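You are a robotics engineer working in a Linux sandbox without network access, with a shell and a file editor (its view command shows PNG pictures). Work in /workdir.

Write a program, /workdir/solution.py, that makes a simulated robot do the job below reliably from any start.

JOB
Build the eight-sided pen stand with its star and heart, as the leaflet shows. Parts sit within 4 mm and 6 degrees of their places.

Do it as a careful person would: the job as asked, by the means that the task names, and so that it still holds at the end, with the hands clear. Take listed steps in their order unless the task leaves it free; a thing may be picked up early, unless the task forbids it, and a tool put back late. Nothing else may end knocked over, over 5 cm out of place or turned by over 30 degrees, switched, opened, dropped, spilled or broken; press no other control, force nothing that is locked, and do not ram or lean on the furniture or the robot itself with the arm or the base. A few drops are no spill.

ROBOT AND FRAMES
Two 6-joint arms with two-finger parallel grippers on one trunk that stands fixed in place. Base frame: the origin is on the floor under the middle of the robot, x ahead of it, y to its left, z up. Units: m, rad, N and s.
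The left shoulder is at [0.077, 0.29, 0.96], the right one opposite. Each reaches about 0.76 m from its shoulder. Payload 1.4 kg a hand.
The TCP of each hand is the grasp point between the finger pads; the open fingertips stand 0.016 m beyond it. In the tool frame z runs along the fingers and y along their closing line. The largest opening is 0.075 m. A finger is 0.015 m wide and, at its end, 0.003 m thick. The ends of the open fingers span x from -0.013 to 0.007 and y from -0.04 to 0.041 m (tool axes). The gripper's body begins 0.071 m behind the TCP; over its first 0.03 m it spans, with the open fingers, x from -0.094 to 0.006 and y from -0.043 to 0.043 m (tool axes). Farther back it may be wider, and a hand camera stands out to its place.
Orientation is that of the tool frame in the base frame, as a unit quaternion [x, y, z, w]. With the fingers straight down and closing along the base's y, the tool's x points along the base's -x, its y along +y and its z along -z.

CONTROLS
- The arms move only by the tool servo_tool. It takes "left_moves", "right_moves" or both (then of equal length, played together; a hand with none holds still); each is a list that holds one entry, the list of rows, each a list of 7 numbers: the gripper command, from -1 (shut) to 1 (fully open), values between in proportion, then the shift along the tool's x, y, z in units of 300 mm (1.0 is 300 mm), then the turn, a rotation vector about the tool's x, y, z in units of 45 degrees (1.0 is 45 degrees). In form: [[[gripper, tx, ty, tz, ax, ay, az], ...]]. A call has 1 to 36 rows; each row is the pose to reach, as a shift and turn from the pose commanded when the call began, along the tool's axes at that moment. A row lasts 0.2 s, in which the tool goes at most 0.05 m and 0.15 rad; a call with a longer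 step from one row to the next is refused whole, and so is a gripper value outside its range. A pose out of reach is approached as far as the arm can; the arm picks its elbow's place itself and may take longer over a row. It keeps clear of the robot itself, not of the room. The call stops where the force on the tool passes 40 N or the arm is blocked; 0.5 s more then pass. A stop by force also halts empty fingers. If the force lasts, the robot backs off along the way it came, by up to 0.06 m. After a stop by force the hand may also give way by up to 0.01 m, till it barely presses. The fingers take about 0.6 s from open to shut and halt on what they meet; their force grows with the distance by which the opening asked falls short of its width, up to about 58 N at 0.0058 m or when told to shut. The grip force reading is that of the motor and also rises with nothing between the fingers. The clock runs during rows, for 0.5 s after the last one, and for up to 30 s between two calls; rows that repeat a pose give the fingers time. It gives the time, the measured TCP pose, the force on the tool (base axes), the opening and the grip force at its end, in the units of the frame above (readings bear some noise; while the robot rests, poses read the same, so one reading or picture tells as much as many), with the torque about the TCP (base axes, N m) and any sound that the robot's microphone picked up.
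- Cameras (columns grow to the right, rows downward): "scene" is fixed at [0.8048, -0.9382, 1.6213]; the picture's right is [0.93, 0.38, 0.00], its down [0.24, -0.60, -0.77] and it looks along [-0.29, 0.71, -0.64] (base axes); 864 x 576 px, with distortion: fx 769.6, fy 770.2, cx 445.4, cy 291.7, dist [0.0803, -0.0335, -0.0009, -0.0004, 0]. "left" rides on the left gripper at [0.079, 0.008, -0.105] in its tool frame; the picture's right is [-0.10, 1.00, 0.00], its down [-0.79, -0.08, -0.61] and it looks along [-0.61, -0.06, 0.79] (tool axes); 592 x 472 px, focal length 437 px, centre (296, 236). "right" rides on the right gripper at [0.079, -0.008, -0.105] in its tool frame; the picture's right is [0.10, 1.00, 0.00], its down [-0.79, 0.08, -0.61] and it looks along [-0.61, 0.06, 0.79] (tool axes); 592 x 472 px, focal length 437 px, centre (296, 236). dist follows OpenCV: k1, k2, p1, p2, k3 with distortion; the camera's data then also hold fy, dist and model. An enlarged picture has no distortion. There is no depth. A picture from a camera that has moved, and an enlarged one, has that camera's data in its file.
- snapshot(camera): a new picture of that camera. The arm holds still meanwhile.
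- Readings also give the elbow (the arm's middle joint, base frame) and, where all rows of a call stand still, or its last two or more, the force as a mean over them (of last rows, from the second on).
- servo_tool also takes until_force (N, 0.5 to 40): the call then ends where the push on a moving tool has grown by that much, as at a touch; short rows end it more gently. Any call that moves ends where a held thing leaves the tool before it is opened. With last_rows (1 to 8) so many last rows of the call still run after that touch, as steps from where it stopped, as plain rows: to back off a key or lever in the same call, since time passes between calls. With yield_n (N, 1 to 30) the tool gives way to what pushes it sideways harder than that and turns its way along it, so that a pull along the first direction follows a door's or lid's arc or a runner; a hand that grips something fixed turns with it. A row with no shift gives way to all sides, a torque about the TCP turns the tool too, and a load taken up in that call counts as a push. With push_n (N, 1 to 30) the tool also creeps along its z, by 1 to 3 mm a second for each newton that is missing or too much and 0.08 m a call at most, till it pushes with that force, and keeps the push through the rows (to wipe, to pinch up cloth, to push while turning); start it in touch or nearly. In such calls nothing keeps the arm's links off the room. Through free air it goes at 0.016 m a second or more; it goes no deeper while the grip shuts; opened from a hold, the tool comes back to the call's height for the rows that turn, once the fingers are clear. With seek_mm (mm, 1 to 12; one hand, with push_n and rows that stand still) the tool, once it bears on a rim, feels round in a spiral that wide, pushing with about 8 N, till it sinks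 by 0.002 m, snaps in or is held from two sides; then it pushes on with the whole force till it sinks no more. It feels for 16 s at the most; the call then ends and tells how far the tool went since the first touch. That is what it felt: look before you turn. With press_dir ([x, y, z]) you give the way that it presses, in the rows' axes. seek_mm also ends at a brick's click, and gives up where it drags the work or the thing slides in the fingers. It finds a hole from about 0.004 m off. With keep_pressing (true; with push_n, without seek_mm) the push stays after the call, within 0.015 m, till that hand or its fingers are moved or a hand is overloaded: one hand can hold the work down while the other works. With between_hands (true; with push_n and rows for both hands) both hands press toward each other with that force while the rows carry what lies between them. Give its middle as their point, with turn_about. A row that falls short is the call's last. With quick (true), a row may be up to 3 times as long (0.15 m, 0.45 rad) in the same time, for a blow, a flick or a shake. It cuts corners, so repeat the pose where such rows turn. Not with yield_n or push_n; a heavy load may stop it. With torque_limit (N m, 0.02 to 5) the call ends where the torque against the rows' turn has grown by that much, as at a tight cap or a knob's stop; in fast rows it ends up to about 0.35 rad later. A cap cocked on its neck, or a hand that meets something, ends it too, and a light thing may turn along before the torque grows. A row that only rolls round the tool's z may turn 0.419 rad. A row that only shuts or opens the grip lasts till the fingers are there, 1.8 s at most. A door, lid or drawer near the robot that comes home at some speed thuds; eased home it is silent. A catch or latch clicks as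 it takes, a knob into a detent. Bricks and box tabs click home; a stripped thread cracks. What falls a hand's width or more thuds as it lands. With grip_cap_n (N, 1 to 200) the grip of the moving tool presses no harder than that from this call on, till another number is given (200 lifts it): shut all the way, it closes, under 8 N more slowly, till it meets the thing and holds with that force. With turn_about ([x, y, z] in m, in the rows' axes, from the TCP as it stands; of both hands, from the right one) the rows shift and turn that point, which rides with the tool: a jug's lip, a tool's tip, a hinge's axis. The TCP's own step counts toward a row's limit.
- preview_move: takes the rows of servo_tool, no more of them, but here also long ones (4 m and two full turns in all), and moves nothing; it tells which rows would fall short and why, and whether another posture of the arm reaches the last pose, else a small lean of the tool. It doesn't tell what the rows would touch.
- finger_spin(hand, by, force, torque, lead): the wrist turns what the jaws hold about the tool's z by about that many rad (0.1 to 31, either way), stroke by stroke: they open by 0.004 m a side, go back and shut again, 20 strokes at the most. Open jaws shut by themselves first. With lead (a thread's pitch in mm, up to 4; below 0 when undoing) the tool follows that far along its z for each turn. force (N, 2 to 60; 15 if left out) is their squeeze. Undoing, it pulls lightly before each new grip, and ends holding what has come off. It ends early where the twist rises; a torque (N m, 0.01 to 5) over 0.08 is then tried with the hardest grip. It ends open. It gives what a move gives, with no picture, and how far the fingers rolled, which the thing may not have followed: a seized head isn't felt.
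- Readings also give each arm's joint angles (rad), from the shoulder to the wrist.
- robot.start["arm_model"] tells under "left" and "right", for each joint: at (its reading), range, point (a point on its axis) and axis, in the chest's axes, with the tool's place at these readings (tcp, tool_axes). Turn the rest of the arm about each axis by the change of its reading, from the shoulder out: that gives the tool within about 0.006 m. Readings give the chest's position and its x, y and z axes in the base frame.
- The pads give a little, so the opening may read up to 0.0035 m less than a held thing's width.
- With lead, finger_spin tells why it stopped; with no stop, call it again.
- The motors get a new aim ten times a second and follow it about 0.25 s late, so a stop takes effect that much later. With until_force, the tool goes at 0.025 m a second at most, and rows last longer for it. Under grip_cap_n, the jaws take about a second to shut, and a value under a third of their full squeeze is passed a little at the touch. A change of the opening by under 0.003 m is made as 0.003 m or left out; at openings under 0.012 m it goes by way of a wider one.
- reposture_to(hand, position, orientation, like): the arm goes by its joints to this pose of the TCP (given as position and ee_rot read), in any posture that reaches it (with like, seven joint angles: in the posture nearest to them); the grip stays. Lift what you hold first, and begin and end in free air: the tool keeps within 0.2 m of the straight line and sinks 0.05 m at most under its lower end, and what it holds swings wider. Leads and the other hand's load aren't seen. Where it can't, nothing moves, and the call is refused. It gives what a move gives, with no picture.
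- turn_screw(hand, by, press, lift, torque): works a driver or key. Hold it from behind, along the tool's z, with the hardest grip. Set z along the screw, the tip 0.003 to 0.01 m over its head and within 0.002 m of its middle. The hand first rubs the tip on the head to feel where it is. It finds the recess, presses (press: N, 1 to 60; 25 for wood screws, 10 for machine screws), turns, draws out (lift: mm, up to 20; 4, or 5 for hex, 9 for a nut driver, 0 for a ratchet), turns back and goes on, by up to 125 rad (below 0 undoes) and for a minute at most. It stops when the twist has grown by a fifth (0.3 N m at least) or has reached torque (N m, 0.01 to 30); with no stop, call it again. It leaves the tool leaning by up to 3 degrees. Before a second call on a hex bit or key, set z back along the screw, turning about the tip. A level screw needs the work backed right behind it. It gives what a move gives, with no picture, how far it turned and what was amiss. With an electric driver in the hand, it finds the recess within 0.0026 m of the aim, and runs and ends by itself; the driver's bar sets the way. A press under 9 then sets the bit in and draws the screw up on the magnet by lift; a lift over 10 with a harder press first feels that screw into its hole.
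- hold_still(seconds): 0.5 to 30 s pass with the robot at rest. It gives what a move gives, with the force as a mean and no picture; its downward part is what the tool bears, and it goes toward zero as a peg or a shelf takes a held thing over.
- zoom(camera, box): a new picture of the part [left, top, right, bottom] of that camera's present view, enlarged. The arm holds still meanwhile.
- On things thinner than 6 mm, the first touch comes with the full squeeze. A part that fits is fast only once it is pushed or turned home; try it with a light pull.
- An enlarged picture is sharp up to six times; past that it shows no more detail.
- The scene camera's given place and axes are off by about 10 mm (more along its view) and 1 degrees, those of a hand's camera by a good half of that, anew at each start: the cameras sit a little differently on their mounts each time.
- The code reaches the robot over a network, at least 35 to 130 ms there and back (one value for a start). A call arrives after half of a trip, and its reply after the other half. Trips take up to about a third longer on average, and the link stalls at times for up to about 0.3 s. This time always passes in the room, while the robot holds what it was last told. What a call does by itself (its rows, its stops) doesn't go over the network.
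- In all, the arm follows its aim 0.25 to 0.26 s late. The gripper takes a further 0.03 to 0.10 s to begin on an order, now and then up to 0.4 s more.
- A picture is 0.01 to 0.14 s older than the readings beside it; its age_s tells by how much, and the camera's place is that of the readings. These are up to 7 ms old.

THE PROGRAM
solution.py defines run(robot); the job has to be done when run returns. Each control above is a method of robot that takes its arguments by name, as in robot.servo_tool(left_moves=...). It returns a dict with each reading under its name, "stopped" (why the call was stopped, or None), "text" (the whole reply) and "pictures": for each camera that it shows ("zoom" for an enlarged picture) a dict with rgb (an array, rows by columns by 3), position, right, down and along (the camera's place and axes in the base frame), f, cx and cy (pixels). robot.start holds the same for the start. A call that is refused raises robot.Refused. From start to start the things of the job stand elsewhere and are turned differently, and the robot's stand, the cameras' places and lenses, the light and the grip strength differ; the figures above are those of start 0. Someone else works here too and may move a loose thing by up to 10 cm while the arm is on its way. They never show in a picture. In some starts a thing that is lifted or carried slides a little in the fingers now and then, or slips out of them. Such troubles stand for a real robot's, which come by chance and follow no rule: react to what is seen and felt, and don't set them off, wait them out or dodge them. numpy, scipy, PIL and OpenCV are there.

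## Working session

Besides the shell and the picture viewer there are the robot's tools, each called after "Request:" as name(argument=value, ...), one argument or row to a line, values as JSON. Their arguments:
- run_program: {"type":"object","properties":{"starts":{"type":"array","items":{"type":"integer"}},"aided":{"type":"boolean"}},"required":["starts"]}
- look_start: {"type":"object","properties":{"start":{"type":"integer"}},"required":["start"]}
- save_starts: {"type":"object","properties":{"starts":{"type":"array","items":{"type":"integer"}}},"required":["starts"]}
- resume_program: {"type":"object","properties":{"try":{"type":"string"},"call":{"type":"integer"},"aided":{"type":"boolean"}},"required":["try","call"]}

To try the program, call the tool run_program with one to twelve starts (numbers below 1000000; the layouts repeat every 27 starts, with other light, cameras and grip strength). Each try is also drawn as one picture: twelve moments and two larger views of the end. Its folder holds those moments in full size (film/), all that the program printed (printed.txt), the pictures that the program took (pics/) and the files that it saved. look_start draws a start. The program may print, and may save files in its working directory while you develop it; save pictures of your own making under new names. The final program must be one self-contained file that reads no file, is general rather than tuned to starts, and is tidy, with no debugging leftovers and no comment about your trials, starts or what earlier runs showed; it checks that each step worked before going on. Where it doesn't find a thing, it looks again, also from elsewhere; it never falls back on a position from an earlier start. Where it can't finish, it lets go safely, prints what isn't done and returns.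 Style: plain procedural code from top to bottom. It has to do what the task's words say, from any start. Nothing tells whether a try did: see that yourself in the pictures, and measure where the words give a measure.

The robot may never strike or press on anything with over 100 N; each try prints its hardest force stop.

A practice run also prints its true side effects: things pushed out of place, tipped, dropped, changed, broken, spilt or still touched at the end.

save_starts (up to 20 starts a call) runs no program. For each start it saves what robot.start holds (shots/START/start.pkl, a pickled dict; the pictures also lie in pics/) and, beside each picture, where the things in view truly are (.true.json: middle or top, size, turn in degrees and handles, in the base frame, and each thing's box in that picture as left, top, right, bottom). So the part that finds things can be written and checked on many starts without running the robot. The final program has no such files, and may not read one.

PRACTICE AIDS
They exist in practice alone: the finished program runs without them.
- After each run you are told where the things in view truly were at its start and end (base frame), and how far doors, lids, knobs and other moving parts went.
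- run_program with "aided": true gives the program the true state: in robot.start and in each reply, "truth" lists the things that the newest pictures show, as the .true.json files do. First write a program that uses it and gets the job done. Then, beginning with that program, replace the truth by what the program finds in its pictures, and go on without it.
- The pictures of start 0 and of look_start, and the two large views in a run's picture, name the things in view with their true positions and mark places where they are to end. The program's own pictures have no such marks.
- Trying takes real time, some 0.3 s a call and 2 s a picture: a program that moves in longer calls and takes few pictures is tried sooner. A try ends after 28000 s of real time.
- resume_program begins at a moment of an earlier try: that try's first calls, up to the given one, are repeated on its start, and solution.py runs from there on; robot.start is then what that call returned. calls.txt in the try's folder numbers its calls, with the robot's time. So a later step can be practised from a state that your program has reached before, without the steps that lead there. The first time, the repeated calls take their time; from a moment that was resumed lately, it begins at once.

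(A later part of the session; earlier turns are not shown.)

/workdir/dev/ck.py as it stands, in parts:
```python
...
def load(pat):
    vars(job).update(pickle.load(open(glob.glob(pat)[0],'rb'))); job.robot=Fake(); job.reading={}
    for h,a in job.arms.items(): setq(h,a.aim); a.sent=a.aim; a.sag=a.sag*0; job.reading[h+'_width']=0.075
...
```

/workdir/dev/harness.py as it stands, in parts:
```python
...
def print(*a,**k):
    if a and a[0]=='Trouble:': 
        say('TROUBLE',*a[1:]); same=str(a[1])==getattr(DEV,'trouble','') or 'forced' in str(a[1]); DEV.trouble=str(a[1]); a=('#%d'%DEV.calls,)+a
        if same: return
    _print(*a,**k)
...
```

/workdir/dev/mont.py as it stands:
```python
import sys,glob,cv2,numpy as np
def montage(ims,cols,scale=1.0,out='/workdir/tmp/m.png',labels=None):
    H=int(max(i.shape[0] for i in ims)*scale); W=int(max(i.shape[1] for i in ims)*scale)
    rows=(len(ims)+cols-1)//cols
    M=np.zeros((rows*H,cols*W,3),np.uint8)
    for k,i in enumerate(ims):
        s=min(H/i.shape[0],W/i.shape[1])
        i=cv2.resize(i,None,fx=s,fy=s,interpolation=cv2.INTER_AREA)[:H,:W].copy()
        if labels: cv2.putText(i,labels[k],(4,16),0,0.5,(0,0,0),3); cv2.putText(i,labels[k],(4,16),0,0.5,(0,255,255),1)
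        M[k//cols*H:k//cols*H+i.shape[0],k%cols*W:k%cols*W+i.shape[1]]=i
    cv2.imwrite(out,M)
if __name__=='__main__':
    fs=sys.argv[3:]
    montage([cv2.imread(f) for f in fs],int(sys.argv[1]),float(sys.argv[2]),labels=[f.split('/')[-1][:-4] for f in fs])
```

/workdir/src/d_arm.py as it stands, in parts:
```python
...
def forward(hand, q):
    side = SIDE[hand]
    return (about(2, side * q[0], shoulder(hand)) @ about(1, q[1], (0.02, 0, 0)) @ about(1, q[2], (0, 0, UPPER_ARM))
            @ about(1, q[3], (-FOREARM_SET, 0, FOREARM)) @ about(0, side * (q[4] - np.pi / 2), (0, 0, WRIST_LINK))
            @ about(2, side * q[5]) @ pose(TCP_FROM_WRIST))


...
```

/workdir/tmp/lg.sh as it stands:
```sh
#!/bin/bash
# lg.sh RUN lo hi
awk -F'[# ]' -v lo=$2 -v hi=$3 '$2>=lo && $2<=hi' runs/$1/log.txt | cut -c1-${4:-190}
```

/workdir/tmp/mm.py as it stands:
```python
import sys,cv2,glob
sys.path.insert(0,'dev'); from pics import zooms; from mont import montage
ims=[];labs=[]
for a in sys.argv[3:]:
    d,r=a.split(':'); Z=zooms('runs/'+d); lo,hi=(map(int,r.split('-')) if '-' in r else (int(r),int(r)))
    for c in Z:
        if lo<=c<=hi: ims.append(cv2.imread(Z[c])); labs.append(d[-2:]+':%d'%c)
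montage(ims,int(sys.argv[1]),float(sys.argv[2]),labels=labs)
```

Request:
run_program(
  starts=[47,48,49,50,51,52,53,76,77,103],
  aided=true,
)

```text
start 47: the program ran to its end; ended at 1084 s after 626 calls; force stops 0; side effects: none; picture: runs/049_start47/film.png
truly, at the start (base frame, m): pen stand base middle [0.641, -0.149, 0.76], turned 122.0 degrees; card liner middle [0.78, -0.065, 0.776], turned -35.0 degrees; eight-sided rim middle [0.537, 0.017, 0.749], turned -92.0 degrees; card star middle [0.464, 0.203, 0.814], turned -46.0 degrees; card heart middle [0.505, 0.159, 0.784], turned -46.0 degrees; plain stave middle [0.331, 0.07, 0.803], turned -46.0 degrees; green stave middle [0.364, 0.102, 0.803], turned -46.0 degrees; plain stave middle [0.402, 0.063, 0.803], turned -46.0 degrees; green stave middle [0.369, 0.031, 0.803], turned -46.0 degrees; plain stave middle [0.435, 0.095, 0.803], turned -46.0 degrees; green stave middle [0.397, 0.134, 0.803], turned -46.0 degrees; plain stave middle [0.43, 0.166, 0.803], turned -46.0 degrees; green stave middle [0.468, 0.127, 0.803], turned -46.0 degrees; stave holder middle [0.414, 0.113, 0.75], turned -46.0 degrees; pen stand leaflet middle [0.734, 0.182, 0.873], turned -45.0 degrees
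truly, at the end (base frame, m): pen stand base middle [0.48, -0.023, 0.76], turned 13.0 degrees; card liner middle [0.505, -0.017, 0.806], turned -156.0 degrees; eight-sided rim middle [0.505, -0.015, 0.866], turned -78.0 degrees; card star middle [0.424, -0.011, 0.822], turned 13.0 degrees; card heart middle [0.435, -0.058, 0.792], turned 12.0 degrees; plain stave middle [0.534, -0.01, 0.811], turned -77.0 degrees; green stave middle [0.522, 0.008, 0.811], turned -32.0 degrees; plain stave middle [0.512, -0.047, 0.811], turned -168.0 degrees; green stave middle [0.531, -0.033, 0.811], turned -122.0 degrees; plain stave middle [0.498, 0.014, 0.811], turned -167.0 degrees; green stave middle [0.489, -0.043, 0.811], turned -32.0 degrees; plain stave middle [0.474, -0.024, 0.811], turned -77.0 degrees; green stave middle [0.478, 0.0, 0.811], turned -122.0 degrees; stave holder middle [0.413, 0.114, 0.75], turned -46.0 degrees; pen stand leaflet middle [0.734, 0.182, 0.873], turned -45.0 degrees
#489 Trouble: the rim does not go down on its seat
#626 FINAL 12 parts; off: []
#626 end 1213s

start 48: the program ran to its end; ended at 954 s after 599 calls; force stops 1, the hardest at 40 N; side effects: none; picture: runs/049_start48/film.png
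truly, at the start (base frame, m): pen stand base middle [0.538, -0.135, 0.76], turned -36.0 degrees; card liner middle [0.746, -0.149, 0.776], turned -54.0 degrees; eight-sided rim middle [0.668, -0.051, 0.749], turned -113.0 degrees; card star middle [0.51, 0.18, 0.814], turned -57.0 degrees; card heart middle [0.541, 0.129, 0.784], turned -57.0 degrees; plain stave middle [0.353, 0.075, 0.803], turned -57.0 degrees; green stave middle [0.392, 0.1, 0.803], turned -57.0 degrees; plain stave middle [0.421, 0.055, 0.803], turned -57.0 degrees; green stave middle [0.383, 0.029, 0.803], turned -57.0 degrees; plain stave middle [0.46, 0.08, 0.803], turned -57.0 degrees; green stave middle [0.43, 0.125, 0.803], turned -57.0 degrees; plain stave middle [0.469, 0.15, 0.803], turned -57.0 degrees; green stave middle [0.498, 0.105, 0.803], turned -57.0 degrees; stave holder middle [0.443, 0.101, 0.75], turned -57.0 degrees; pen stand leaflet middle [0.728, 0.185, 0.873], turned -46.0 degrees
truly, at the end (base frame, m): pen stand base middle [0.505, -0.02, 0.76], turned 18.0 degrees; card liner middle [0.53, -0.012, 0.806], turned -71.0 degrees; eight-sided rim middle [0.529, -0.011, 0.866], turned -118.0 degrees; card star middle [0.448, -0.01, 0.822], turned 18.0 degrees; card heart middle [0.463, -0.059, 0.792], turned 17.0 degrees; plain stave middle [0.539, -0.041, 0.811], turned -162.0 degrees; green stave middle [0.544, 0.015, 0.811], turned -27.0 degrees; plain stave middle [0.559, -0.003, 0.811], turned -72.0 degrees; green stave middle [0.557, -0.026, 0.811], turned -117.0 degrees; plain stave middle [0.5, -0.022, 0.811], turned -72.0 degrees; green stave middle [0.516, -0.04, 0.811], turned -27.0 degrees; plain stave middle [0.52, 0.018, 0.811], turned -162.0 degrees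; green stave middle [0.502, 0.002, 0.811], turned -117.0 degrees; stave holder middle [0.442, 0.103, 0.75], turned -57.0 degrees
#49 STOP stopped in row 14 (right hand): the force on the tool passed its limit at 40 N (the readings are from after the stop); the commanded pose is now the m
#49 Trouble: the right arm was stopped: stopped in row 14 (right hand): the force on the tool passed its limit at 40 N (the readings are from after the stop); the commanded pose is now the measured one
#599 FINAL 12 parts; off: ['cast r82 a161 z14 t3']
#599 end 1072s

start 49: the program ran to its end; ended at 998 s after 595 calls; force stops 0; side effects: none; picture: runs/049_start49/film.png
truly, at the start (base frame, m): pen stand base middle [0.627, -0.002, 0.76], turned -148.0 degrees; card liner middle [0.7, -0.203, 0.776], turned 149.0 degrees; eight-sided rim middle [0.492, -0.115, 0.749], turned 84.0 degrees; card star middle [0.501, 0.127, 0.814], turned -43.0 degrees; card heart middle [0.544, 0.085, 0.784], turned -43.0 degrees; plain stave middle [0.374, -0.013, 0.803], turned -43.0 degrees; green stave middle [0.406, 0.021, 0.803], turned -43.0 degrees; plain stave middle [0.445, -0.016, 0.803], turned -43.0 degrees; green stave middle [0.414, -0.05, 0.803], turned -43.0 degrees; plain stave middle [0.477, 0.017, 0.803], turned -43.0 degrees; green stave middle [0.437, 0.054, 0.803], turned -43.0 degrees; plain stave middle [0.469, 0.088, 0.803], turned -43.0 degrees; green stave middle [0.508, 0.051, 0.803], turned -43.0 degrees; stave holder middle [0.455, 0.034, 0.75], turned -43.0 degrees
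truly, at the end (base frame, m): pen stand base middle [0.557, -0.068, 0.76], turned 15.0 degrees; card liner middle [0.582, -0.062, 0.806], turned 30.0 degrees; eight-sided rim middle [0.583, -0.063, 0.866], turned 60.0 degrees; card star middle [0.501, -0.059, 0.822], turned 14.0 degrees; card heart middle [0.513, -0.105, 0.792], turned 14.0 degrees; plain stave middle [0.611, -0.054, 0.811], turned -75.0 degrees; green stave middle [0.598, -0.036, 0.811], turned -30.0 degrees; plain stave middle [0.59, -0.092, 0.811], turned -164.0 degrees; green stave middle [0.608, -0.077, 0.811], turned -119.0 degrees; plain stave middle [0.575, -0.032, 0.811], turned -165.0 degrees; green stave middle [0.566, -0.089, 0.811], turned -30.0 degrees; plain stave middle [0.552, -0.07, 0.811], turned -75.0 degrees; green stave middle [0.555, -0.046, 0.811], turned -120.0 degrees; stave holder middle [0.454, 0.035, 0.75], turned -43.0 degrees
#67 Trouble: the right hand missed the base part
#595 FINAL 12 parts; off: []
#595 end 1076s

start 50: the program ran to its end; ended at 853 s after 546 calls; force stops 0; side effects: none; picture: runs/049_start50/film.png
truly, at the start (base frame, m): pen stand base middle [0.585, -0.047, 0.76], turned -54.0 degrees; card liner middle [0.721, -0.135, 0.776], turned -68.0 degrees; eight-sided rim middle [0.593, -0.244, 0.749], turned -57.0 degrees; card star middle [0.474, 0.157, 0.814], turned -46.0 degrees; card heart middle [0.515, 0.113, 0.784], turned -46.0 degrees; plain stave middle [0.341, 0.023, 0.803], turned -46.0 degrees; green stave middle [0.374, 0.055, 0.803], turned -46.0 degrees; plain stave middle [0.412, 0.017, 0.803], turned -46.0 degrees; green stave middle [0.379, -0.016, 0.803], turned -46.0 degrees; plain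 stave middle [0.445, 0.049, 0.803], turned -46.0 degrees; green stave middle [0.407, 0.087, 0.803], turned -46.0 degrees; plain stave middle [0.44, 0.12, 0.803], turned -46.0 degrees; green stave middle [0.478, 0.081, 0.803], turned -46.0 degrees; stave holder middle [0.424, 0.066, 0.75], turned -46.0 degrees; pen stand leaflet middle [0.712, 0.108, 0.873], turned -45.0 degrees
truly, at the end (base frame, m): pen stand base middle [0.48, -0.073, 0.76], turned 10.0 degrees; card liner middle [0.505, -0.069, 0.806], turned -91.0 degrees; eight-sided rim middle [0.505, -0.07, 0.866], turned -35.0 degrees; card star middle [0.424, -0.059, 0.822], turned 10.0 degrees; card heart middle [0.433, -0.106, 0.792], turned 9.0 degrees; plain stave middle [0.511, -0.1, 0.811], turned -170.0 degrees; green stave middle [0.523, -0.044, 0.811], turned -35.0 degrees; plain stave middle [0.535, -0.063, 0.811], turned -80.0 degrees; green stave middle [0.531, -0.087, 0.811], turned -125.0 degrees; plain stave middle [0.475, -0.074, 0.811], turned -80.0 degrees; green stave middle [0.488, -0.095, 0.811], turned -35.0 degrees; plain stave middle [0.5, -0.039, 0.811], turned -170.0 degrees; green stave middle [0.48, -0.051, 0.811], turned -125.0 degrees; stave holder middle [0.421, 0.068, 0.75], turned -46.0 degrees
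#546 FINAL 12 parts; off: []
#546 end 988s

start 51: the program ran to its end; ended at 904 s after 541 calls; force stops 0; side effects: none; picture: runs/049_start51/film.png
truly, at the start (base frame, m): pen stand base middle [0.546, -0.04, 0.76], turned 47.0 degrees; card liner middle [0.723, -0.162, 0.776], turned -112.0 degrees; eight-sided rim middle [0.566, -0.19, 0.749], turned -59.0 degrees; card star middle [0.481, 0.17, 0.814], turned -44.0 degrees; card heart middle [0.523, 0.126, 0.784], turned -44.0 degrees; plain stave middle [0.351, 0.032, 0.803], turned -44.0 degrees; green stave middle [0.383, 0.065, 0.803], turned -44.0 degrees; plain stave middle [0.422, 0.027, 0.803], turned -44.0 degrees; green stave middle [0.39, -0.005, 0.803], turned -44.0 degrees; plain stave middle [0.454, 0.06, 0.803], turned -44.0 degrees; green stave middle [0.415, 0.098, 0.803], turned -44.0 degrees; plain stave middle [0.448, 0.131, 0.803], turned -44.0 degrees; green stave middle [0.486, 0.093, 0.803], turned -44.0 degrees; stave holder middle [0.433, 0.077, 0.75], turned -44.0 degrees
truly, at the end (base frame, m): pen stand base middle [0.511, -0.047, 0.76], turned 11.0 degrees; card liner middle [0.537, -0.042, 0.806], turned -134.0 degrees; eight-sided rim middle [0.537, -0.041, 0.866], turned -78.0 degrees; card star middle [0.456, -0.034, 0.822], turned 11.0 degrees; card heart middle [0.465, -0.081, 0.792], turned 11.0 degrees; plain stave middle [0.543, -0.072, 0.811], turned -168.0 degrees; green stave middle [0.554, -0.017, 0.811], turned -33.0 degrees; plain stave middle [0.568, -0.036, 0.811], turned -78.0 degrees; green stave middle [0.563, -0.059, 0.811], turned -123.0 degrees; plain stave middle [0.506, -0.048, 0.811], turned -78.0 degrees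; green stave middle [0.52, -0.068, 0.811], turned -33.0 degrees; plain stave middle [0.531, -0.011, 0.811], turned -169.0 degrees; green stave middle [0.512, -0.025, 0.811], turned -123.0 degrees; stave holder middle [0.431, 0.078, 0.75], turned -44.0 degrees
#46 Trouble: the base is not where it was
#541 FINAL 12 parts; off: []
#541 end 1016s

start 52: the program ran to its end; ended at 1006 s after 636 calls; force stops 0; side effects: none; picture: runs/049_start52/film.png
truly, at the start (base frame, m): pen stand base middle [0.666, -0.037, 0.76], turned -48.0 degrees; card liner middle [0.501, -0.133, 0.776], turned -165.0 degrees; eight-sided rim middle [0.624, -0.206, 0.749], turned 3.0 degrees; card star middle [0.452, 0.189, 0.814], turned -31.0 degrees; card heart middle [0.502, 0.157, 0.784], turned -31.0 degrees; plain stave middle [0.358, 0.025, 0.803], turned -31.0 degrees; green stave middle [0.382, 0.065, 0.803], turned -31.0 degrees; plain stave middle [0.428, 0.037, 0.803], turned -31.0 degrees; green stave middle [0.405, -0.002, 0.803], turned -31.0 degrees; plain stave middle [0.452, 0.077, 0.803], turned -31.0 degrees; green stave middle [0.405, 0.104, 0.803], turned -31.0 degrees; plain stave middle [0.428, 0.144, 0.803], turned -31.0 degrees; green stave middle [0.475, 0.117, 0.803], turned -31.0 degrees; stave holder middle [0.427, 0.088, 0.75], turned -31.0 degrees; pen stand leaflet middle [0.717, 0.194, 0.873], turned -45.0 degrees
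truly, at the end (base frame, m): pen stand base middle [0.529, -0.031, 0.76], turned 16.0 degrees; card liner middle [0.554, -0.024, 0.806], turned 162.0 degrees; eight-sided rim middle [0.554, -0.025, 0.866], turned 16.0 degrees; card star middle [0.473, -0.025, 0.822], turned 16.0 degrees; card heart middle [0.486, -0.069, 0.792], turned 15.0 degrees; plain stave middle [0.563, -0.054, 0.811], turned -164.0 degrees; green stave middle [0.569, 0.002, 0.811], turned -29.0 degrees; plain stave middle [0.584, -0.015, 0.811], turned -74.0 degrees; green stave middle [0.581, -0.04, 0.811], turned -119.0 degrees; plain stave middle [0.523, -0.033, 0.811], turned -74.0 degrees; green stave middle [0.538, -0.052, 0.811], turned -29.0 degrees; plain stave middle [0.545, 0.005, 0.811], turned -164.0 degrees; green stave middle [0.526, -0.009, 0.811], turned -119.0 degrees; stave holder middle [0.424, 0.09, 0.75], turned -31.0 degrees; pen stand leaflet middle [0.717, 0.194, 0.873], turned -45.0 degrees
#77 Trouble: the base is not where it was
#636 FINAL 12 parts; off: ['cast r81 a165 z14 t3']
#636 end 1105s

start 53: the program ran to its end; ended at 910 s after 565 calls; force stops 0; side effects: none; picture: runs/049_start53/film.png
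truly, at the start (base frame, m): pen stand base middle [0.617, -0.052, 0.76], turned -48.0 degrees; card liner middle [0.62, -0.341, 0.776], turned 90.0 degrees; eight-sided rim middle [0.493, -0.133, 0.749], turned -75.0 degrees; card star middle [0.489, 0.114, 0.814], turned -40.0 degrees; card heart middle [0.534, 0.073, 0.784], turned -40.0 degrees; plain stave middle [0.37, -0.033, 0.803], turned -40.0 degrees; green stave middle [0.399, 0.003, 0.803], turned -40.0 degrees; plain stave middle [0.441, -0.032, 0.803], turned -40.0 degrees; green stave middle [0.411, -0.067, 0.803], turned -40.0 degrees; plain stave middle [0.47, 0.003, 0.803], turned -40.0 degrees; green stave middle [0.429, 0.038, 0.803], turned -40.0 degrees; plain stave middle [0.459, 0.073, 0.803], turned -40.0 degrees; green stave middle [0.5, 0.038, 0.803], turned -40.0 degrees; stave holder middle [0.448, 0.018, 0.75], turned -40.0 degrees
truly, at the end (base frame, m): pen stand base middle [0.525, -0.112, 0.76], turned 5.0 degrees; card liner middle [0.55, -0.109, 0.806], turned 84.0 degrees; eight-sided rim middle [0.551, -0.11, 0.866], turned -38.0 degrees; card star middle [0.471, -0.09, 0.822], turned 5.0 degrees; card heart middle [0.475, -0.141, 0.792], turned 4.0 degrees; plain stave middle [0.553, -0.14, 0.811], turned -176.0 degrees; green stave middle [0.57, -0.086, 0.811], turned -40.0 degrees; plain stave middle [0.58, -0.107, 0.811], turned -85.0 degrees; green stave middle [0.574, -0.128, 0.811], turned -130.0 degrees; plain stave middle [0.52, -0.112, 0.811], turned -84.0 degrees; green stave middle [0.53, -0.134, 0.811], turned -40.0 degrees; plain stave middle [0.547, -0.079, 0.811], turned -174.0 degrees; green stave middle [0.527, -0.09, 0.811], turned -129.0 degrees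; stave holder middle [0.445, 0.02, 0.75], turned -41.0 degrees
#565 FINAL 12 parts; off: ['cast r82 a161 z14 t3', 'grst r29 a-43 z14 t2']
#565 end 1039s

start 76: the program ran to its end; ended at 1119 s after 667 calls; force stops 0; side effects: none; picture: runs/049_start76/film.png
truly, at the start (base frame, m): pen stand base middle [0.627, -0.002, 0.76], turned -148.0 degrees; card liner middle [0.7, -0.203, 0.776], turned 149.0 degrees; eight-sided rim middle [0.492, -0.115, 0.749], turned 84.0 degrees; card star middle [0.501, 0.127, 0.814], turned -43.0 degrees; card heart middle [0.544, 0.085, 0.784], turned -43.0 degrees; plain stave middle [0.374, -0.013, 0.803], turned -43.0 degrees; green stave middle [0.406, 0.021, 0.803], turned -43.0 degrees; plain stave middle [0.445, -0.016, 0.803], turned -43.0 degrees; green stave middle [0.414, -0.05, 0.803], turned -43.0 degrees; plain stave middle [0.477, 0.017, 0.803], turned -43.0 degrees; green stave middle [0.437, 0.054, 0.803], turned -43.0 degrees; plain stave middle [0.469, 0.088, 0.803], turned -43.0 degrees; green stave middle [0.508, 0.051, 0.803], turned -43.0 degrees; stave holder middle [0.455, 0.034, 0.75], turned -43.0 degrees; pen stand leaflet middle [0.732, 0.182, 0.873], turned -45.0 degrees
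truly, at the end (base frame, m): pen stand base middle [0.547, -0.072, 0.76], turned 12.0 degrees; card liner middle [0.573, -0.068, 0.806], turned 28.0 degrees; eight-sided rim middle [0.572, -0.067, 0.866], turned 57.0 degrees; card star middle [0.491, -0.059, 0.823], turned 12.0 degrees; card heart middle [0.501, -0.106, 0.792], turned 11.0 degrees; plain stave middle [0.602, -0.061, 0.811], turned -78.0 degrees; green stave middle [0.589, -0.042, 0.811], turned -33.0 degrees; plain stave middle [0.579, -0.098, 0.811], turned -168.0 degrees; green stave middle [0.598, -0.084, 0.811], turned -123.0 degrees; plain stave middle [0.567, -0.036, 0.811], turned -168.0 degrees; green stave middle [0.555, -0.093, 0.811], turned -32.0 degrees; plain stave middle [0.542, -0.073, 0.811], turned -78.0 degrees; green stave middle [0.547, -0.05, 0.811], turned -123.0 degrees; stave holder middle [0.454, 0.035, 0.75], turned -43.0 degrees
#68 STOP stopped in row 16 (right hand): the held thing left the tool; the commanded pose is now the measured one
#68 Trouble: the right arm was stopped: stopped in row 16 (right hand): the held thing left the tool; the commanded pose is now the measured one
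#84 Trouble: the base is not where it was
#99 Trouble: the right hand missed the base part
#667 FINAL 12 parts; off: []
#667 end 1161s

start 77: the program ran to its end; ended at 843 s after 546 calls; force stops 0; side effects: none; picture: runs/049_start77/film.png
truly, at the start (base frame, m): pen stand base middle [0.585, -0.047, 0.76], turned -54.0 degrees; card liner middle [0.721, -0.135, 0.776], turned -68.0 degrees; eight-sided rim middle [0.593, -0.244, 0.749], turned -57.0 degrees; card star middle [0.474, 0.157, 0.814], turned -46.0 degrees; card heart middle [0.515, 0.113, 0.784], turned -46.0 degrees; plain stave middle [0.341, 0.023, 0.803], turned -46.0 degrees; green stave middle [0.374, 0.055, 0.803], turned -46.0 degrees; plain stave middle [0.412, 0.017, 0.803], turned -46.0 degrees; green stave middle [0.379, -0.016, 0.803], turned -46.0 degrees; plain stave middle [0.445, 0.049, 0.803], turned -46.0 degrees; green stave middle [0.407, 0.087, 0.803], turned -46.0 degrees; plain stave middle [0.44, 0.12, 0.803], turned -46.0 degrees; green stave middle [0.478, 0.081, 0.803], turned -46.0 degrees; stave holder middle [0.424, 0.066, 0.75], turned -46.0 degrees; pen stand leaflet middle [0.712, 0.108, 0.873], turned -45.0 degrees
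truly, at the end (base frame, m): pen stand base middle [0.478, -0.072, 0.76], turned 10.0 degrees; card liner middle [0.503, -0.068, 0.806], turned -92.0 degrees; eight-sided rim middle [0.504, -0.068, 0.866], turned -36.0 degrees; card star middle [0.423, -0.057, 0.822], turned 10.0 degrees; card heart middle [0.431, -0.104, 0.792], turned 9.0 degrees; plain stave middle [0.51, -0.099, 0.811], turned -170.0 degrees; green stave middle [0.521, -0.043, 0.811], turned -35.0 degrees; plain stave middle [0.533, -0.062, 0.811], turned -80.0 degrees; green stave middle [0.529, -0.086, 0.811], turned -125.0 degrees; plain stave middle [0.473, -0.073, 0.811], turned -80.0 degrees; green stave middle [0.486, -0.093, 0.811], turned -35.0 degrees; plain stave middle [0.498, -0.038, 0.811], turned -170.0 degrees; green stave middle [0.479, -0.05, 0.811], turned -126.0 degrees; stave holder middle [0.422, 0.068, 0.75], turned -46.0 degrees; pen stand leaflet middle [0.712, 0.108, 0.873], turned -45.0 degrees
#546 FINAL 12 parts; off: []
#546 end 960s

start 103: the program ran to its end; ended at 990 s after 600 calls; force stops 0; side effects: none; picture: runs/049_start103/film.png
truly, at the start (base frame, m): pen stand base middle [0.627, -0.002, 0.76], turned -147.0 degrees; card liner middle [0.7, -0.202, 0.776], turned 149.0 degrees; eight-sided rim middle [0.492, -0.115, 0.749], turned 84.0 degrees; card star middle [0.501, 0.127, 0.814], turned -43.0 degrees; card heart middle [0.544, 0.085, 0.784], turned -43.0 degrees; plain stave middle [0.374, -0.013, 0.803], turned -43.0 degrees; green stave middle [0.406, 0.021, 0.803], turned -43.0 degrees; plain stave middle [0.445, -0.016, 0.803], turned -43.0 degrees; green stave middle [0.414, -0.05, 0.803], turned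 -43.0 degrees; plain stave middle [0.477, 0.017, 0.803], turned -43.0 degrees; green stave middle [0.437, 0.054, 0.803], turned -43.0 degrees; plain stave middle [0.469, 0.088, 0.803], turned -43.0 degrees; green stave middle [0.508, 0.051, 0.803], turned -43.0 degrees; stave holder middle [0.455, 0.034, 0.75], turned -43.0 degrees
truly, at the end (base frame, m): pen stand base middle [0.542, -0.079, 0.76], turned 12.0 degrees; card liner middle [0.567, -0.074, 0.806], turned 27.0 degrees; eight-sided rim middle [0.568, -0.074, 0.866], turned 58.0 degrees; card star middle [0.486, -0.07, 0.822], turned 12.0 degrees; card heart middle [0.496, -0.113, 0.792], turned 11.0 degrees; plain stave middle [0.597, -0.067, 0.811], turned -77.0 degrees; green stave middle [0.584, -0.048, 0.811], turned -33.0 degrees; plain stave middle [0.574, -0.104, 0.811], turned -167.0 degrees; green stave middle [0.593, -0.09, 0.811], turned -122.0 degrees; plain stave middle [0.561, -0.044, 0.811], turned -168.0 degrees; green stave middle [0.551, -0.099, 0.811], turned -32.0 degrees; plain stave middle [0.537, -0.08, 0.811], turned -77.0 degrees; green stave middle [0.542, -0.057, 0.811], turned -123.0 degrees; stave holder middle [0.455, 0.035, 0.75], turned -43.0 degrees
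#600 FINAL 12 parts; off: ['cast r82 a165 z14 t3']
#600 end 1094s
```

```bash
cd /workdir && cat > tmp/mv.py <<'E'
exec(open('dev/lib.py').read())
np.set_printoptions(precision=1)
for e in pickle.load(open('runs/%s/log.pkl'%sys.argv[1],'rb')):
    if int(sys.argv[2])<=e['n']<=int(sys.argv[3]): print(e['n'],e['by'][-3:],len(e['path']),'cmd',forward(e['hand'],e['path'][-1])[:3,3]*1000,'is',forward(e['hand'],e['q'])[:3,3]*1000,'F',e['F'])
E
bash tmp/lg.sh 049_start48 36 64 125; python3 tmp/mv.py 049_start48 44 51; echo; bash tmp/lg.sh 049_start49 58 80 125 | grep -v refit; python3 tmp/mv.py 049_start49 64 67;  bash tmp/lg.sh 049_start76 58 112 125 | grep -v refit; python3 tmp/mv.py 049_start76 64 68
```

```text
#36 TRUTH 
#36 ===== 1 bring the base into reach 141s
#37   refit base True 0.89 (-0.0 -0.0 -0.0 | -0.0 -0.0 -0.0)
#38   refit liner True 1.00 (-0.1 -0.0 -0.0 | 0.0 0.0 3.8)
#39   refit base True 0.89 (-0.0 -0.0 -0.0 | -0.0 -0.0 0.0)
#40   refit liner True 1.00 (0.0 -0.0 -0.0 | 0.0 0.0 6.4)
#41   refit rim True 0.96 (0.0 -0.0 -0.0 | -0.0 0.0 0.0)
#41 SLIDE base 32
#46   refit base True 0.93 (-0.0 0.0 -0.0 | -0.0 0.0 -0.1)
#48   pinch base  tilt 35 off -30 width 0.0475 (1.5 0.2 0.8 | -0.2 0.1 0.1)
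#49 STOP stopped in row 14 (right hand): the force on the tool passed its limit at 40 N (the readings are from after the stop
#49   slid (-107.1 -100.8 -0.0 | -0.0 0.0 -96.6)
#49 TROUBLE the right arm was stopped: stopped in row 14 (right hand): the force on the tool passed its limit at 40 N (the re
#49 REGROUP
#54   refit base False 0.14 (0.0 0.0 0.0 | 0.0 -0.0 -0.0)
#56   refit base True 0.96 (-0.7 -2.1 0.0 | -0.0 0.0 -2.6)
#56   find base True
#57   refit liner True 1.00 (0.0 0.2 -0.0 | -0.0 -0.0 9.9)
#58   refit base True 0.96 (0.0 -0.0 0.0 | -0.0 0.0 -0.0)
#59   refit liner True 1.00 (-0.0 0.0 -0.0 | 0.0 -0.0 -3.6)
#60   refit rim True 0.92 (-0.0 -0.0 -0.0 | -0.0 0.0 0.0)
#60 SLIDE base 22
44 ['g', 'pinch', 'settle'] 22 cmd [ 551.4 -154.8  807.7] is [ 550.1 -154.3  805.3] F [-0.4  0.4  0.1]
45 ['g', 'pinch', 'settle'] 21 cmd [ 551.9 -155.   808.6] is [ 550.5 -154.7  805.4] F [ 0.1  0.4 -0.8]
47 ['pinch', 'step_through', 'play'] 6 cmd [ 548.5 -157.9  772.9] is [ 551.1 -155.4  782. ] F [0.3 0.2 0.8]
48 ['g', 'pinch', 'grip'] 4 cmd [ 548.5 -157.9  772.9] is [ 550.3 -154.5  780.3] F [-0.9  1.   1.7]
49 ['g', 'slide_base', 'play'] 33 cmd [522.4 -21.6 781.9] is [ 544.2 -103.   790.4] F [-4.4 -1.9  2.5]
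50 ['g', 'regroup', 'grip'] 4 cmd [ 544.2 -103.   790.4] is [ 545.  -104.6  790.5] F [-1.9 -0.1  0.4]
51 ['regroup', 'step_through', 'play'] 10 cmd [ 549.  -105.   853.5] is [ 545.8 -106.2  832. ] F [ 3.2  1.4 -1.5]

#60 SLIDE base 16
#67   pinch base STUCK tilt 50 off 45 width 0.0706 (1.7 0.1 2.7 | -0.1 -0.0 0.1)
#67   slid (-19.4 -37.0 -0.0 | 0.0 -0.0 57.8)
#67 TROUBLE the right hand missed the base part
#67 REGROUP
#75 SLIDE base 11
64 ['g', 'pinch', 'settle'] 21 cmd [610.5 -26.2 804.9] is [610.6 -26.4 804.6] F [0.3 0.2 0.4]
66 ['pinch', 'step_through', 'play'] 7 cmd [606.4 -25.9 765.6] is [608.5 -25.5 776.6] F [-2.4 -1.1  0. ]
67 ['g', 'pinch', 'grip'] 4 cmd [606.4 -25.9 765.6] is [610.7 -25.3 775.7] F [1.  0.3 1.7]
#60 SLIDE base 15
#67   pinch base  tilt 50 off 45 width 0.0466 (-1.4 -4.0 -1.8 | 0.5 -0.8 -0.5)
#68 STOP stopped in row 16 (right hand): the held thing left the tool; the commanded pose is now the measured one
#68   slid (-22.5 -38.5 -0.0 | 0.0 -0.0 53.6)
#68 TROUBLE the right arm was stopped: stopped in row 16 (right hand): the held thing left the tool; the commanded pose is no
#68 REGROUP
#75   find base True
#79 SLIDE base 8
#84   pinch base STUCK tilt 35 off 15 width 0.0746 (-14.2 1.0 -20.9 | -0.0 0.1 -0.2)
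#84   slid (-4.2 -17.6 -0.0 | 0.0 -0.0 24.5)
#84 TROUBLE the base is not where it was
#84 REGROUP
#89   find base True
#93 SLIDE base 16
#99   pinch base STUCK tilt 50 off 30 width 0.0 (-5.0 -5.9 -4.8 | -0.1 -1.3 0.1)
#99   slid (-81.4 -52.9 -0.0 | 0.0 -0.0 25.0)
#99 TROUBLE the right hand missed the base part
#99 REGROUP
#108 SLIDE base 17
64 ['g', 'pinch', 'settle'] 21 cmd [608.7 -24.8 804.1] is [608.2 -23.8 801.6] F [ 1.7 -0.5  0.2]
66 ['pinch', 'step_through', 'play'] 7 cmd [605.5 -27.9 766.3] is [606.5 -25.5 777.4] F [-1.5 -0.2  0.6]
67 ['g', 'pinch', 'grip'] 4 cmd [605.5 -27.9 766.3] is [611.5 -26.5 778.8] F [-4.3 -0.8  1.8]
68 ['g', 'slide_base', 'play'] 16 cmd [569.2 -55.3 786.6] is [569.5 -54.8 784.2] F [ 0.5 -0.4 -0.2]
```

```bash
cd /workdir && ls && wc -l src/* && cat src/j_base.py
```

```text
dev
final_v1.py
pics
runs
shots
solution.py
src
src_before_tipped
start0
tmp
   76 src/a_geo.py
  101 src/b_shapes.py
  270 src/c_vision.py
   61 src/d_arm.py
  158 src/e_robot.py
  107 src/f_space.py
  157 src/g_look.py
   42 src/g_room.py
   73 src/h_start.py
  179 src/i_handle.py
  211 src/j_base.py
  194 src/k_fallen.py
  263 src/m_build.py
   11 src/y_run.py
 1903 total


# ---------------------------------------------------------------- sliding and turning the base
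# The left hand sets staves whose faces lie along its arm, so the base is turned for each pair of pockets.
# A turn of the base is told by the direction of its block, counted from the left arm's direction.

PLATE = prism(box(-104, 52, -52, 52), 6, 6.1, 0)["points"][:-4:12]
RADIUS = dict(liner=28 * MM, rim=43 * MM)
PLAIN_TURNS, GREEN_TURNS = [0, -90], [-45, -135]


def plate_points(frames):
    return np.vstack([carry(frame, PLATE) for frame in frames])


def work_pose(block, across=None):
    """The base's pose beside the holder for a turn of it."""
    for along in np.arange(0.135, 0.2, 0.005):
        ring = carry(job.poses["holder"], (along, job.across if across is None else across, 0))
        frame = about(2, bearing("left", ring) + (block + 180) * DEG, ring)
        if gaps_to(plate_points([frame]), things_of(["holder"])).min() > 0.01:
            break
    return frame


def work_sweep(across=None):
    return [work_pose(block, across) for block in range(0, -136, -15)]


def choose_work_place():
    """Picks the place along the holder at which the base has most room to turn."""
    job.across = max(np.arange(-0.08, 0.05, 0.01), key=lambda across: min(
        room_at(plate_points(work_sweep(across))).min(), 0.035) - 0.1 * abs(across + 0.03))
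    job.focus = work_pose(-90)[:3, 3]


def loose_parts():
    return [name for name in standing() if name in RADIUS and name not in job.stands_in]


def in_the_way(name, path):
    centre = job.poses[name][None, :3, 3] + 6 * MM * UP
    gaps = np.linalg.norm(plate_points(path) - centre, axis=1).reshape(len(path), -1).min(1) - RADIUS[name]
    return gaps.min() < min(0.012, gaps[0] - 2 * MM)


def base_routes(goal):
    """Ways for the base to slide to a goal, turning either way round about some place."""
    start = job.poses["base"]
    swing = wrap(yaw_of(goal) - yaw_of(start))
    first, last = start[:3, 3], goal[:3, 3]
    grid = [carry(job.poses["holder"], (x, y, 0)) for x in np.arange(0.14, 0.33, 0.03) for y in np.arange(-0.11, 0.08, 0.03)]
    for via in [(first + last) / 2, first, last] + grid:
        for angle in (swing, swing - np.copysign(2 * np.pi, swing)):
            for share in (0.5, 0):
                stops = np.array([(*first, 0), (*via, share * angle), (*via, (1 - share) * angle), (*last, angle)])
                lengths = np.r_[0, np.cumsum(np.linalg.norm(np.diff(stops, axis=0) * (1, 1, 1, 0.1), axis=1) + 1e-6)]
                marks = np.linspace(0, lengths[-1], int(lengths[-1] / 0.008) + 3)
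                rows = np.array([np.interp(marks, lengths, column) for column in stops.T]).T
                yield lengths[-1], [about(2, yaw_of(start) + row[3], row[:3]) for row in rows]


def plan_slide(goal):
    """The base's poses on the shortest way that is clear of the holder and the table's limits, and of loose parts if it can."""
    def cost(route):
        length, path = route
        points = plate_points(path)
        gaps = np.minimum(room_at(points) - 5 * MM, gaps_to(points, things_of(["holder"]))).reshape(len(path), -1).min(1)
        farthest = max(np.hypot(*(frame[:3, 3] - shoulder("right"))[:2]) for frame in path[1:])
        return (length + 60 * max(min(0.008, gaps[0]) - gaps.min(), 0) + 20 * max(farthest - 0.69, 0)
                + 0.3 * sum(in_the_way(name, path) for name in loose_parts()))
    return min(base_routes(goal), key=cost)[1]


def set_aside(name, path):
    """Puts a loose part on a free spot, away from these poses of the base and from the hand that slides it."""
    arm = job.arms["right"]

    def ways_onto(spot):
        ahead = facing("right", name, arm.hold, spot)
        goals = [tool_for("right", ahead @ turn(z=swing * DEG)) for swing in (0, 45, -45, 90, -90, 110, -110)]
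        return [goal for goal in goals if is_free("right", goal, name)]

    def suits(spot):
        return ways_onto(spot) if arm.load else choose_grasp("right", name, spot) is not None

    spots = np.array([(x, y, TABLE) for x in np.arange(0.2, 0.8, 0.015) for y in np.arange(-0.55, 0.3, 0.015)])
    obstacles = [("base", frame) for frame in path[::2]] + things_of(standing(name))
    distance = np.linalg.norm((spots - shoulder("right"))[:, :2], axis=1)
    margins = [room_at(spots) - RADIUS[name], gaps_to(spots + 6 * MM * UP, obstacles) - RADIUS[name] - 0.01,
               0.69 - distance, distance - 0.42, carry(inv(job.poses["holder"]), spots)[:, 0]]
    if name == "liner":
        wrists = [frame[:3, 3] - 0.11 * turn(z=bearing("right", frame[:3, 3]))[:3, 0] for frame in path]
        margins.append(cKDTree(wrists).query(spots)[0] - 0.07)
    margin = np.min(margins, 0)
    way = np.linalg.norm(spots - job.poses[name][:3, 3], axis=1)
    merit = np.minimum(margin, 0.025) - 0.04 * way - 0.1 * np.maximum(distance - 0.62, 0)
    choices = [pose(spots[k]) for k in np.argsort(-merit) if margin[k] > 0][::3]
    spot = next(filter(suits, choices), None)
    if spot is None:
        raise Stuck(f"there is no place in reach for the {name}")
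    pick("right", [name], spot)
    goal = next(iter(ways_onto(spot)), tool_for("right", facing("right", name, arm.hold, spot)))
    travel("right", raised("right", goal, 0.04, 0))
    step_through("right", lifted(goal, 0.02), lifted(goal, -1.5 * MM))
    let_go("right", GRIPS[name][0] * MM, goal @ arm.hold)
    park("right")
    locate(name)


def lies_as(kind):
    """Whether the liner is found as this kind of thing: upright, or tipped."""
    job.kinds["liner"] = kind
    return refit("liner", 0.02) or find("liner")


def stand_up():
    """Makes sure that the loose liner stands. If it has tipped over, it is taken near one end and put on the other."""
    arm = job.arms["right"]
    if lies_as("liner"):
        return
    if not lies_as("tipped"):
        raise Stuck("the liner is not to be seen")
    park("left")
    for roll, tilt, way in product((0, 12, -12, 24, -24), range(55, 24, -5), (0, np.pi)):
        lying = job.poses["liner"] @ turn(z=way)
        grasp = lying @ shift(-0.02, 0, 0.028) @ turn(x=roll * DEG) @ pad_pose((0, 0, 0.003), 0, tilt * DEG)
        if is_free("right", grasp, "liner"):
            break
    else:
        raise Stuck("the right hand cannot reach the tipped liner")
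    wide, width, force = GRIPS["liner"]
    pinch("right", "liner", grasp, wide * MM, width * MM, force)
    job.kinds["liner"], arm.load, arm.hold = "liner", "liner", inv(tool("right")) @ lying @ ON_SIDE
    step_through("right", lifted(grasp, 0.02), raised("right", grasp, 0.05, 0), pace=0.006)
    set_aside("liner", [job.poses["base"]])


def base_grasps():
    """Ways to hold the base: by a stave that stands in it, else by its boss. Each as (thing, tool pose, width, opening, force)."""
    staves = [name for name in group_of("base") if name in STAVES]
    for name in staves:
        frame = job.poses[name]
        for quarter in range(4):
            heading, width = yaw_of(frame) + quarter * 90 * DEG, (0.003, 0.019)[quarter % 2]
            if abs(wrap(heading - bearing("right", frame[:3, 3]))) < 80 * DEG:
                for tilt in (35, 45, 55):
                    yield name, pad_pose(carry(frame, (0, 0, 0.109)), heading, tilt * DEG), width, width + 0.02, 200
    if group_of("base") == ["base"]:
        boss = carry(job.poses["base"], (0, 0, 0.046))
        for tilt in range(35, 61, 5):
            for swing in sorted(range(-60, 61, 15), key=abs):
                yield "base", pad_pose(boss, bearing("right", boss) + swing * DEG, tilt * DEG), 0.047, FULL_OPENING, 200


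def plan_stroke(path):
    """The grasp with which the right hand gets the base farthest along the path, and how many poses that is."""
    best, best_merit = (None, 0), 0
    for choice in base_grasps():
        name, grasp, _, wide, _ = choice
        tools = [frame @ inv(path[0]) @ grasp for frame in path]
        count = next((k for k, frame in enumerate(tools) if not in_reach("right", [frame, lifted(frame, 0.03)])), len(path))
        gap = clearances("right", [grasp], wide, [name])[0]
        if count + 1 <= best_merit or count < 2 or gap < 1 * MM:
            continue
        count = int(np.cumprod(clearances("right", tools[:count], wide, group_of("base")) > 8 * MM).sum())
        merit = (count + min(gap, 0.006) / 0.01) / (1 + 2 * misses_like(grasp))
        if count > 1 and merit > best_merit:
            best, best_merit = (choice, count), merit
    return best


def slide_base(choice, path):
    """Takes hold of the base, slides it along these poses and lets go where it has got to."""
    name, grasp, width, wide, force = choice
    pinch("right", name, grasp, wide, width, force)
    relative = inv(job.poses["base"]) @ tool("right")
    job.arms["right"].aim = joints("right")
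    play("right", [joints_for("right", lifted(frame @ relative, 1.5 * MM))[0] for frame in path + path[-1:]])
    displace(group_of("base"), path[-1] @ inv(job.poses["base"]))
    if name != "base" and refit("base", 0.02):
        step_through("right", job.poses["base"] @ relative)
    here = tool("right")
    grip("right", min(wide, width + 0.014) if name != "base" else wide)
    step_through("right", lifted(here, 0.02), raised("right", here, 0.05, 0), pace=0.006)


def bring_base(block):
    """Gets the base to its place beside the holder, turned as asked, with no loose part where it has to turn."""
    if "liner" in loose_parts() and not job.arms["right"].load:
        stand_up()
    for _ in range(7):
        locate("base")
        goal = work_pose(block)
        far, turned = gap_between(job.poses["base"], goal)
        if far < 0.015 and turned < 7 * DEG:
            return
        park("left")
        for name in loose_parts():
            locate(name)
        path = plan_slide(goal)
        choice, count = plan_stroke(path)
        blocking = [name for name in loose_parts() if in_the_way(name, path) or (name == "liner" and count < min(len(path), 5))]
        if job.arms["right"].load or blocking:
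            set_aside(job.arms["right"].load or blocking[0], path + work_sweep())
        elif choice is None:
            raise Stuck("the right hand gets no hold on the base")
        else:
            slide_base(choice, path[:count])
            park("right")
    raise Stuck("the base does not get to its place")
```

```bash
cd /workdir && python3 tmp/mv.py 049_start48 40 56; python3 tmp/mm.py 3 0.5 049_start48:46-56; cat tmp/judge.py
```

```text
42 ['g', 'pinch', 'grip'] 4 cmd [ 308.1 -408.  1001.1] is [ 311.7 -409.3  998. ] F [ 2.8 -0.2 -0.5]
43 ['pinch', 'travel', 'play'] 21 cmd [ 555.9 -152.1  823.2] is [ 553.6 -154.1  827.4] F [-2.8 -0.3  0.8]
44 ['g', 'pinch', 'settle'] 22 cmd [ 551.4 -154.8  807.7] is [ 550.1 -154.3  805.3] F [-0.4  0.4  0.1]
45 ['g', 'pinch', 'settle'] 21 cmd [ 551.9 -155.   808.6] is [ 550.5 -154.7  805.4] F [ 0.1  0.4 -0.8]
47 ['pinch', 'step_through', 'play'] 6 cmd [ 548.5 -157.9  772.9] is [ 551.1 -155.4  782. ] F [0.3 0.2 0.8]
48 ['g', 'pinch', 'grip'] 4 cmd [ 548.5 -157.9  772.9] is [ 550.3 -154.5  780.3] F [-0.9  1.   1.7]
49 ['g', 'slide_base', 'play'] 33 cmd [522.4 -21.6 781.9] is [ 544.2 -103.   790.4] F [-4.4 -1.9  2.5]
50 ['g', 'regroup', 'grip'] 4 cmd [ 544.2 -103.   790.4] is [ 545.  -104.6  790.5] F [-1.9 -0.1  0.4]
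51 ['regroup', 'step_through', 'play'] 10 cmd [ 549.  -105.   853.5] is [ 545.8 -106.2  832. ] F [ 3.2  1.4 -1.5]
52 ['park', 'travel', 'play'] 21 cmd [ 307.9 -408.3 1002.1] is [ 313.5 -410.9  994.3] F [ 2.7 -1.3  0.5]
53 ['regroup', 'park', 'grip'] 4 cmd [ 307.9 -408.3 1002.1] is [ 312.6 -410.8  994.2] F [ 1.7 -0.2  0.3]
# judge(text): reads a "truly, at the end" line from stdin, prints each part's offset from its place (mm, degrees)
import sys,re,numpy as np
for line in sys.stdin:
    T=[(n.strip(),np.array([float(x),float(y),float(z)]),float(a)) for n,x,y,z,a in re.findall(r'([a-z\- ]+?) middle \[([-\d.]+), ([-\d.]+), ([-\d.]+)\], turned ([-\d.]+)',line)]
    if not T: continue
    b=[t for t in T if 'base' in t[0]][0]; c,s=np.cos(np.radians(b[2])),np.sin(np.radians(b[2])); out=[]
    for n,p,a in T:
        d=(p-b[1])*1000; q=np.array([c*d[0]+s*d[1]-26,-s*d[0]+c*d[1],d[2]]); ang=np.degrees(np.arctan2(q[1],q[0])); rel=a-b[2]
        if 'stave' in n and 'holder' not in n:
            o=45*('green' in n); k=round((ang-o)/90)*90+o; w=(31.5*np.cos(np.radians(k)),31.5*np.sin(np.radians(k)),51); e=(rel-k)%180-90
        elif 'liner' in n: w,e=(0,0,46),0
        elif 'rim' in n: w,e=(0,0,106),(rel+22.5)%45-22.5
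        elif 'star' in n: w,e=(-78,24,62),(rel+90)%180-90
        elif 'heart' in n: w,e=(-78,-24,32),(rel+90)%180-90
        else: continue
        out.append((np.linalg.norm(q-w),abs(e),n))
    print(len(out),'parts; worst %.1f mm (%s), %.0f deg'%(max(out)[0],max(out)[2],max(o[1] for o in out)))
```

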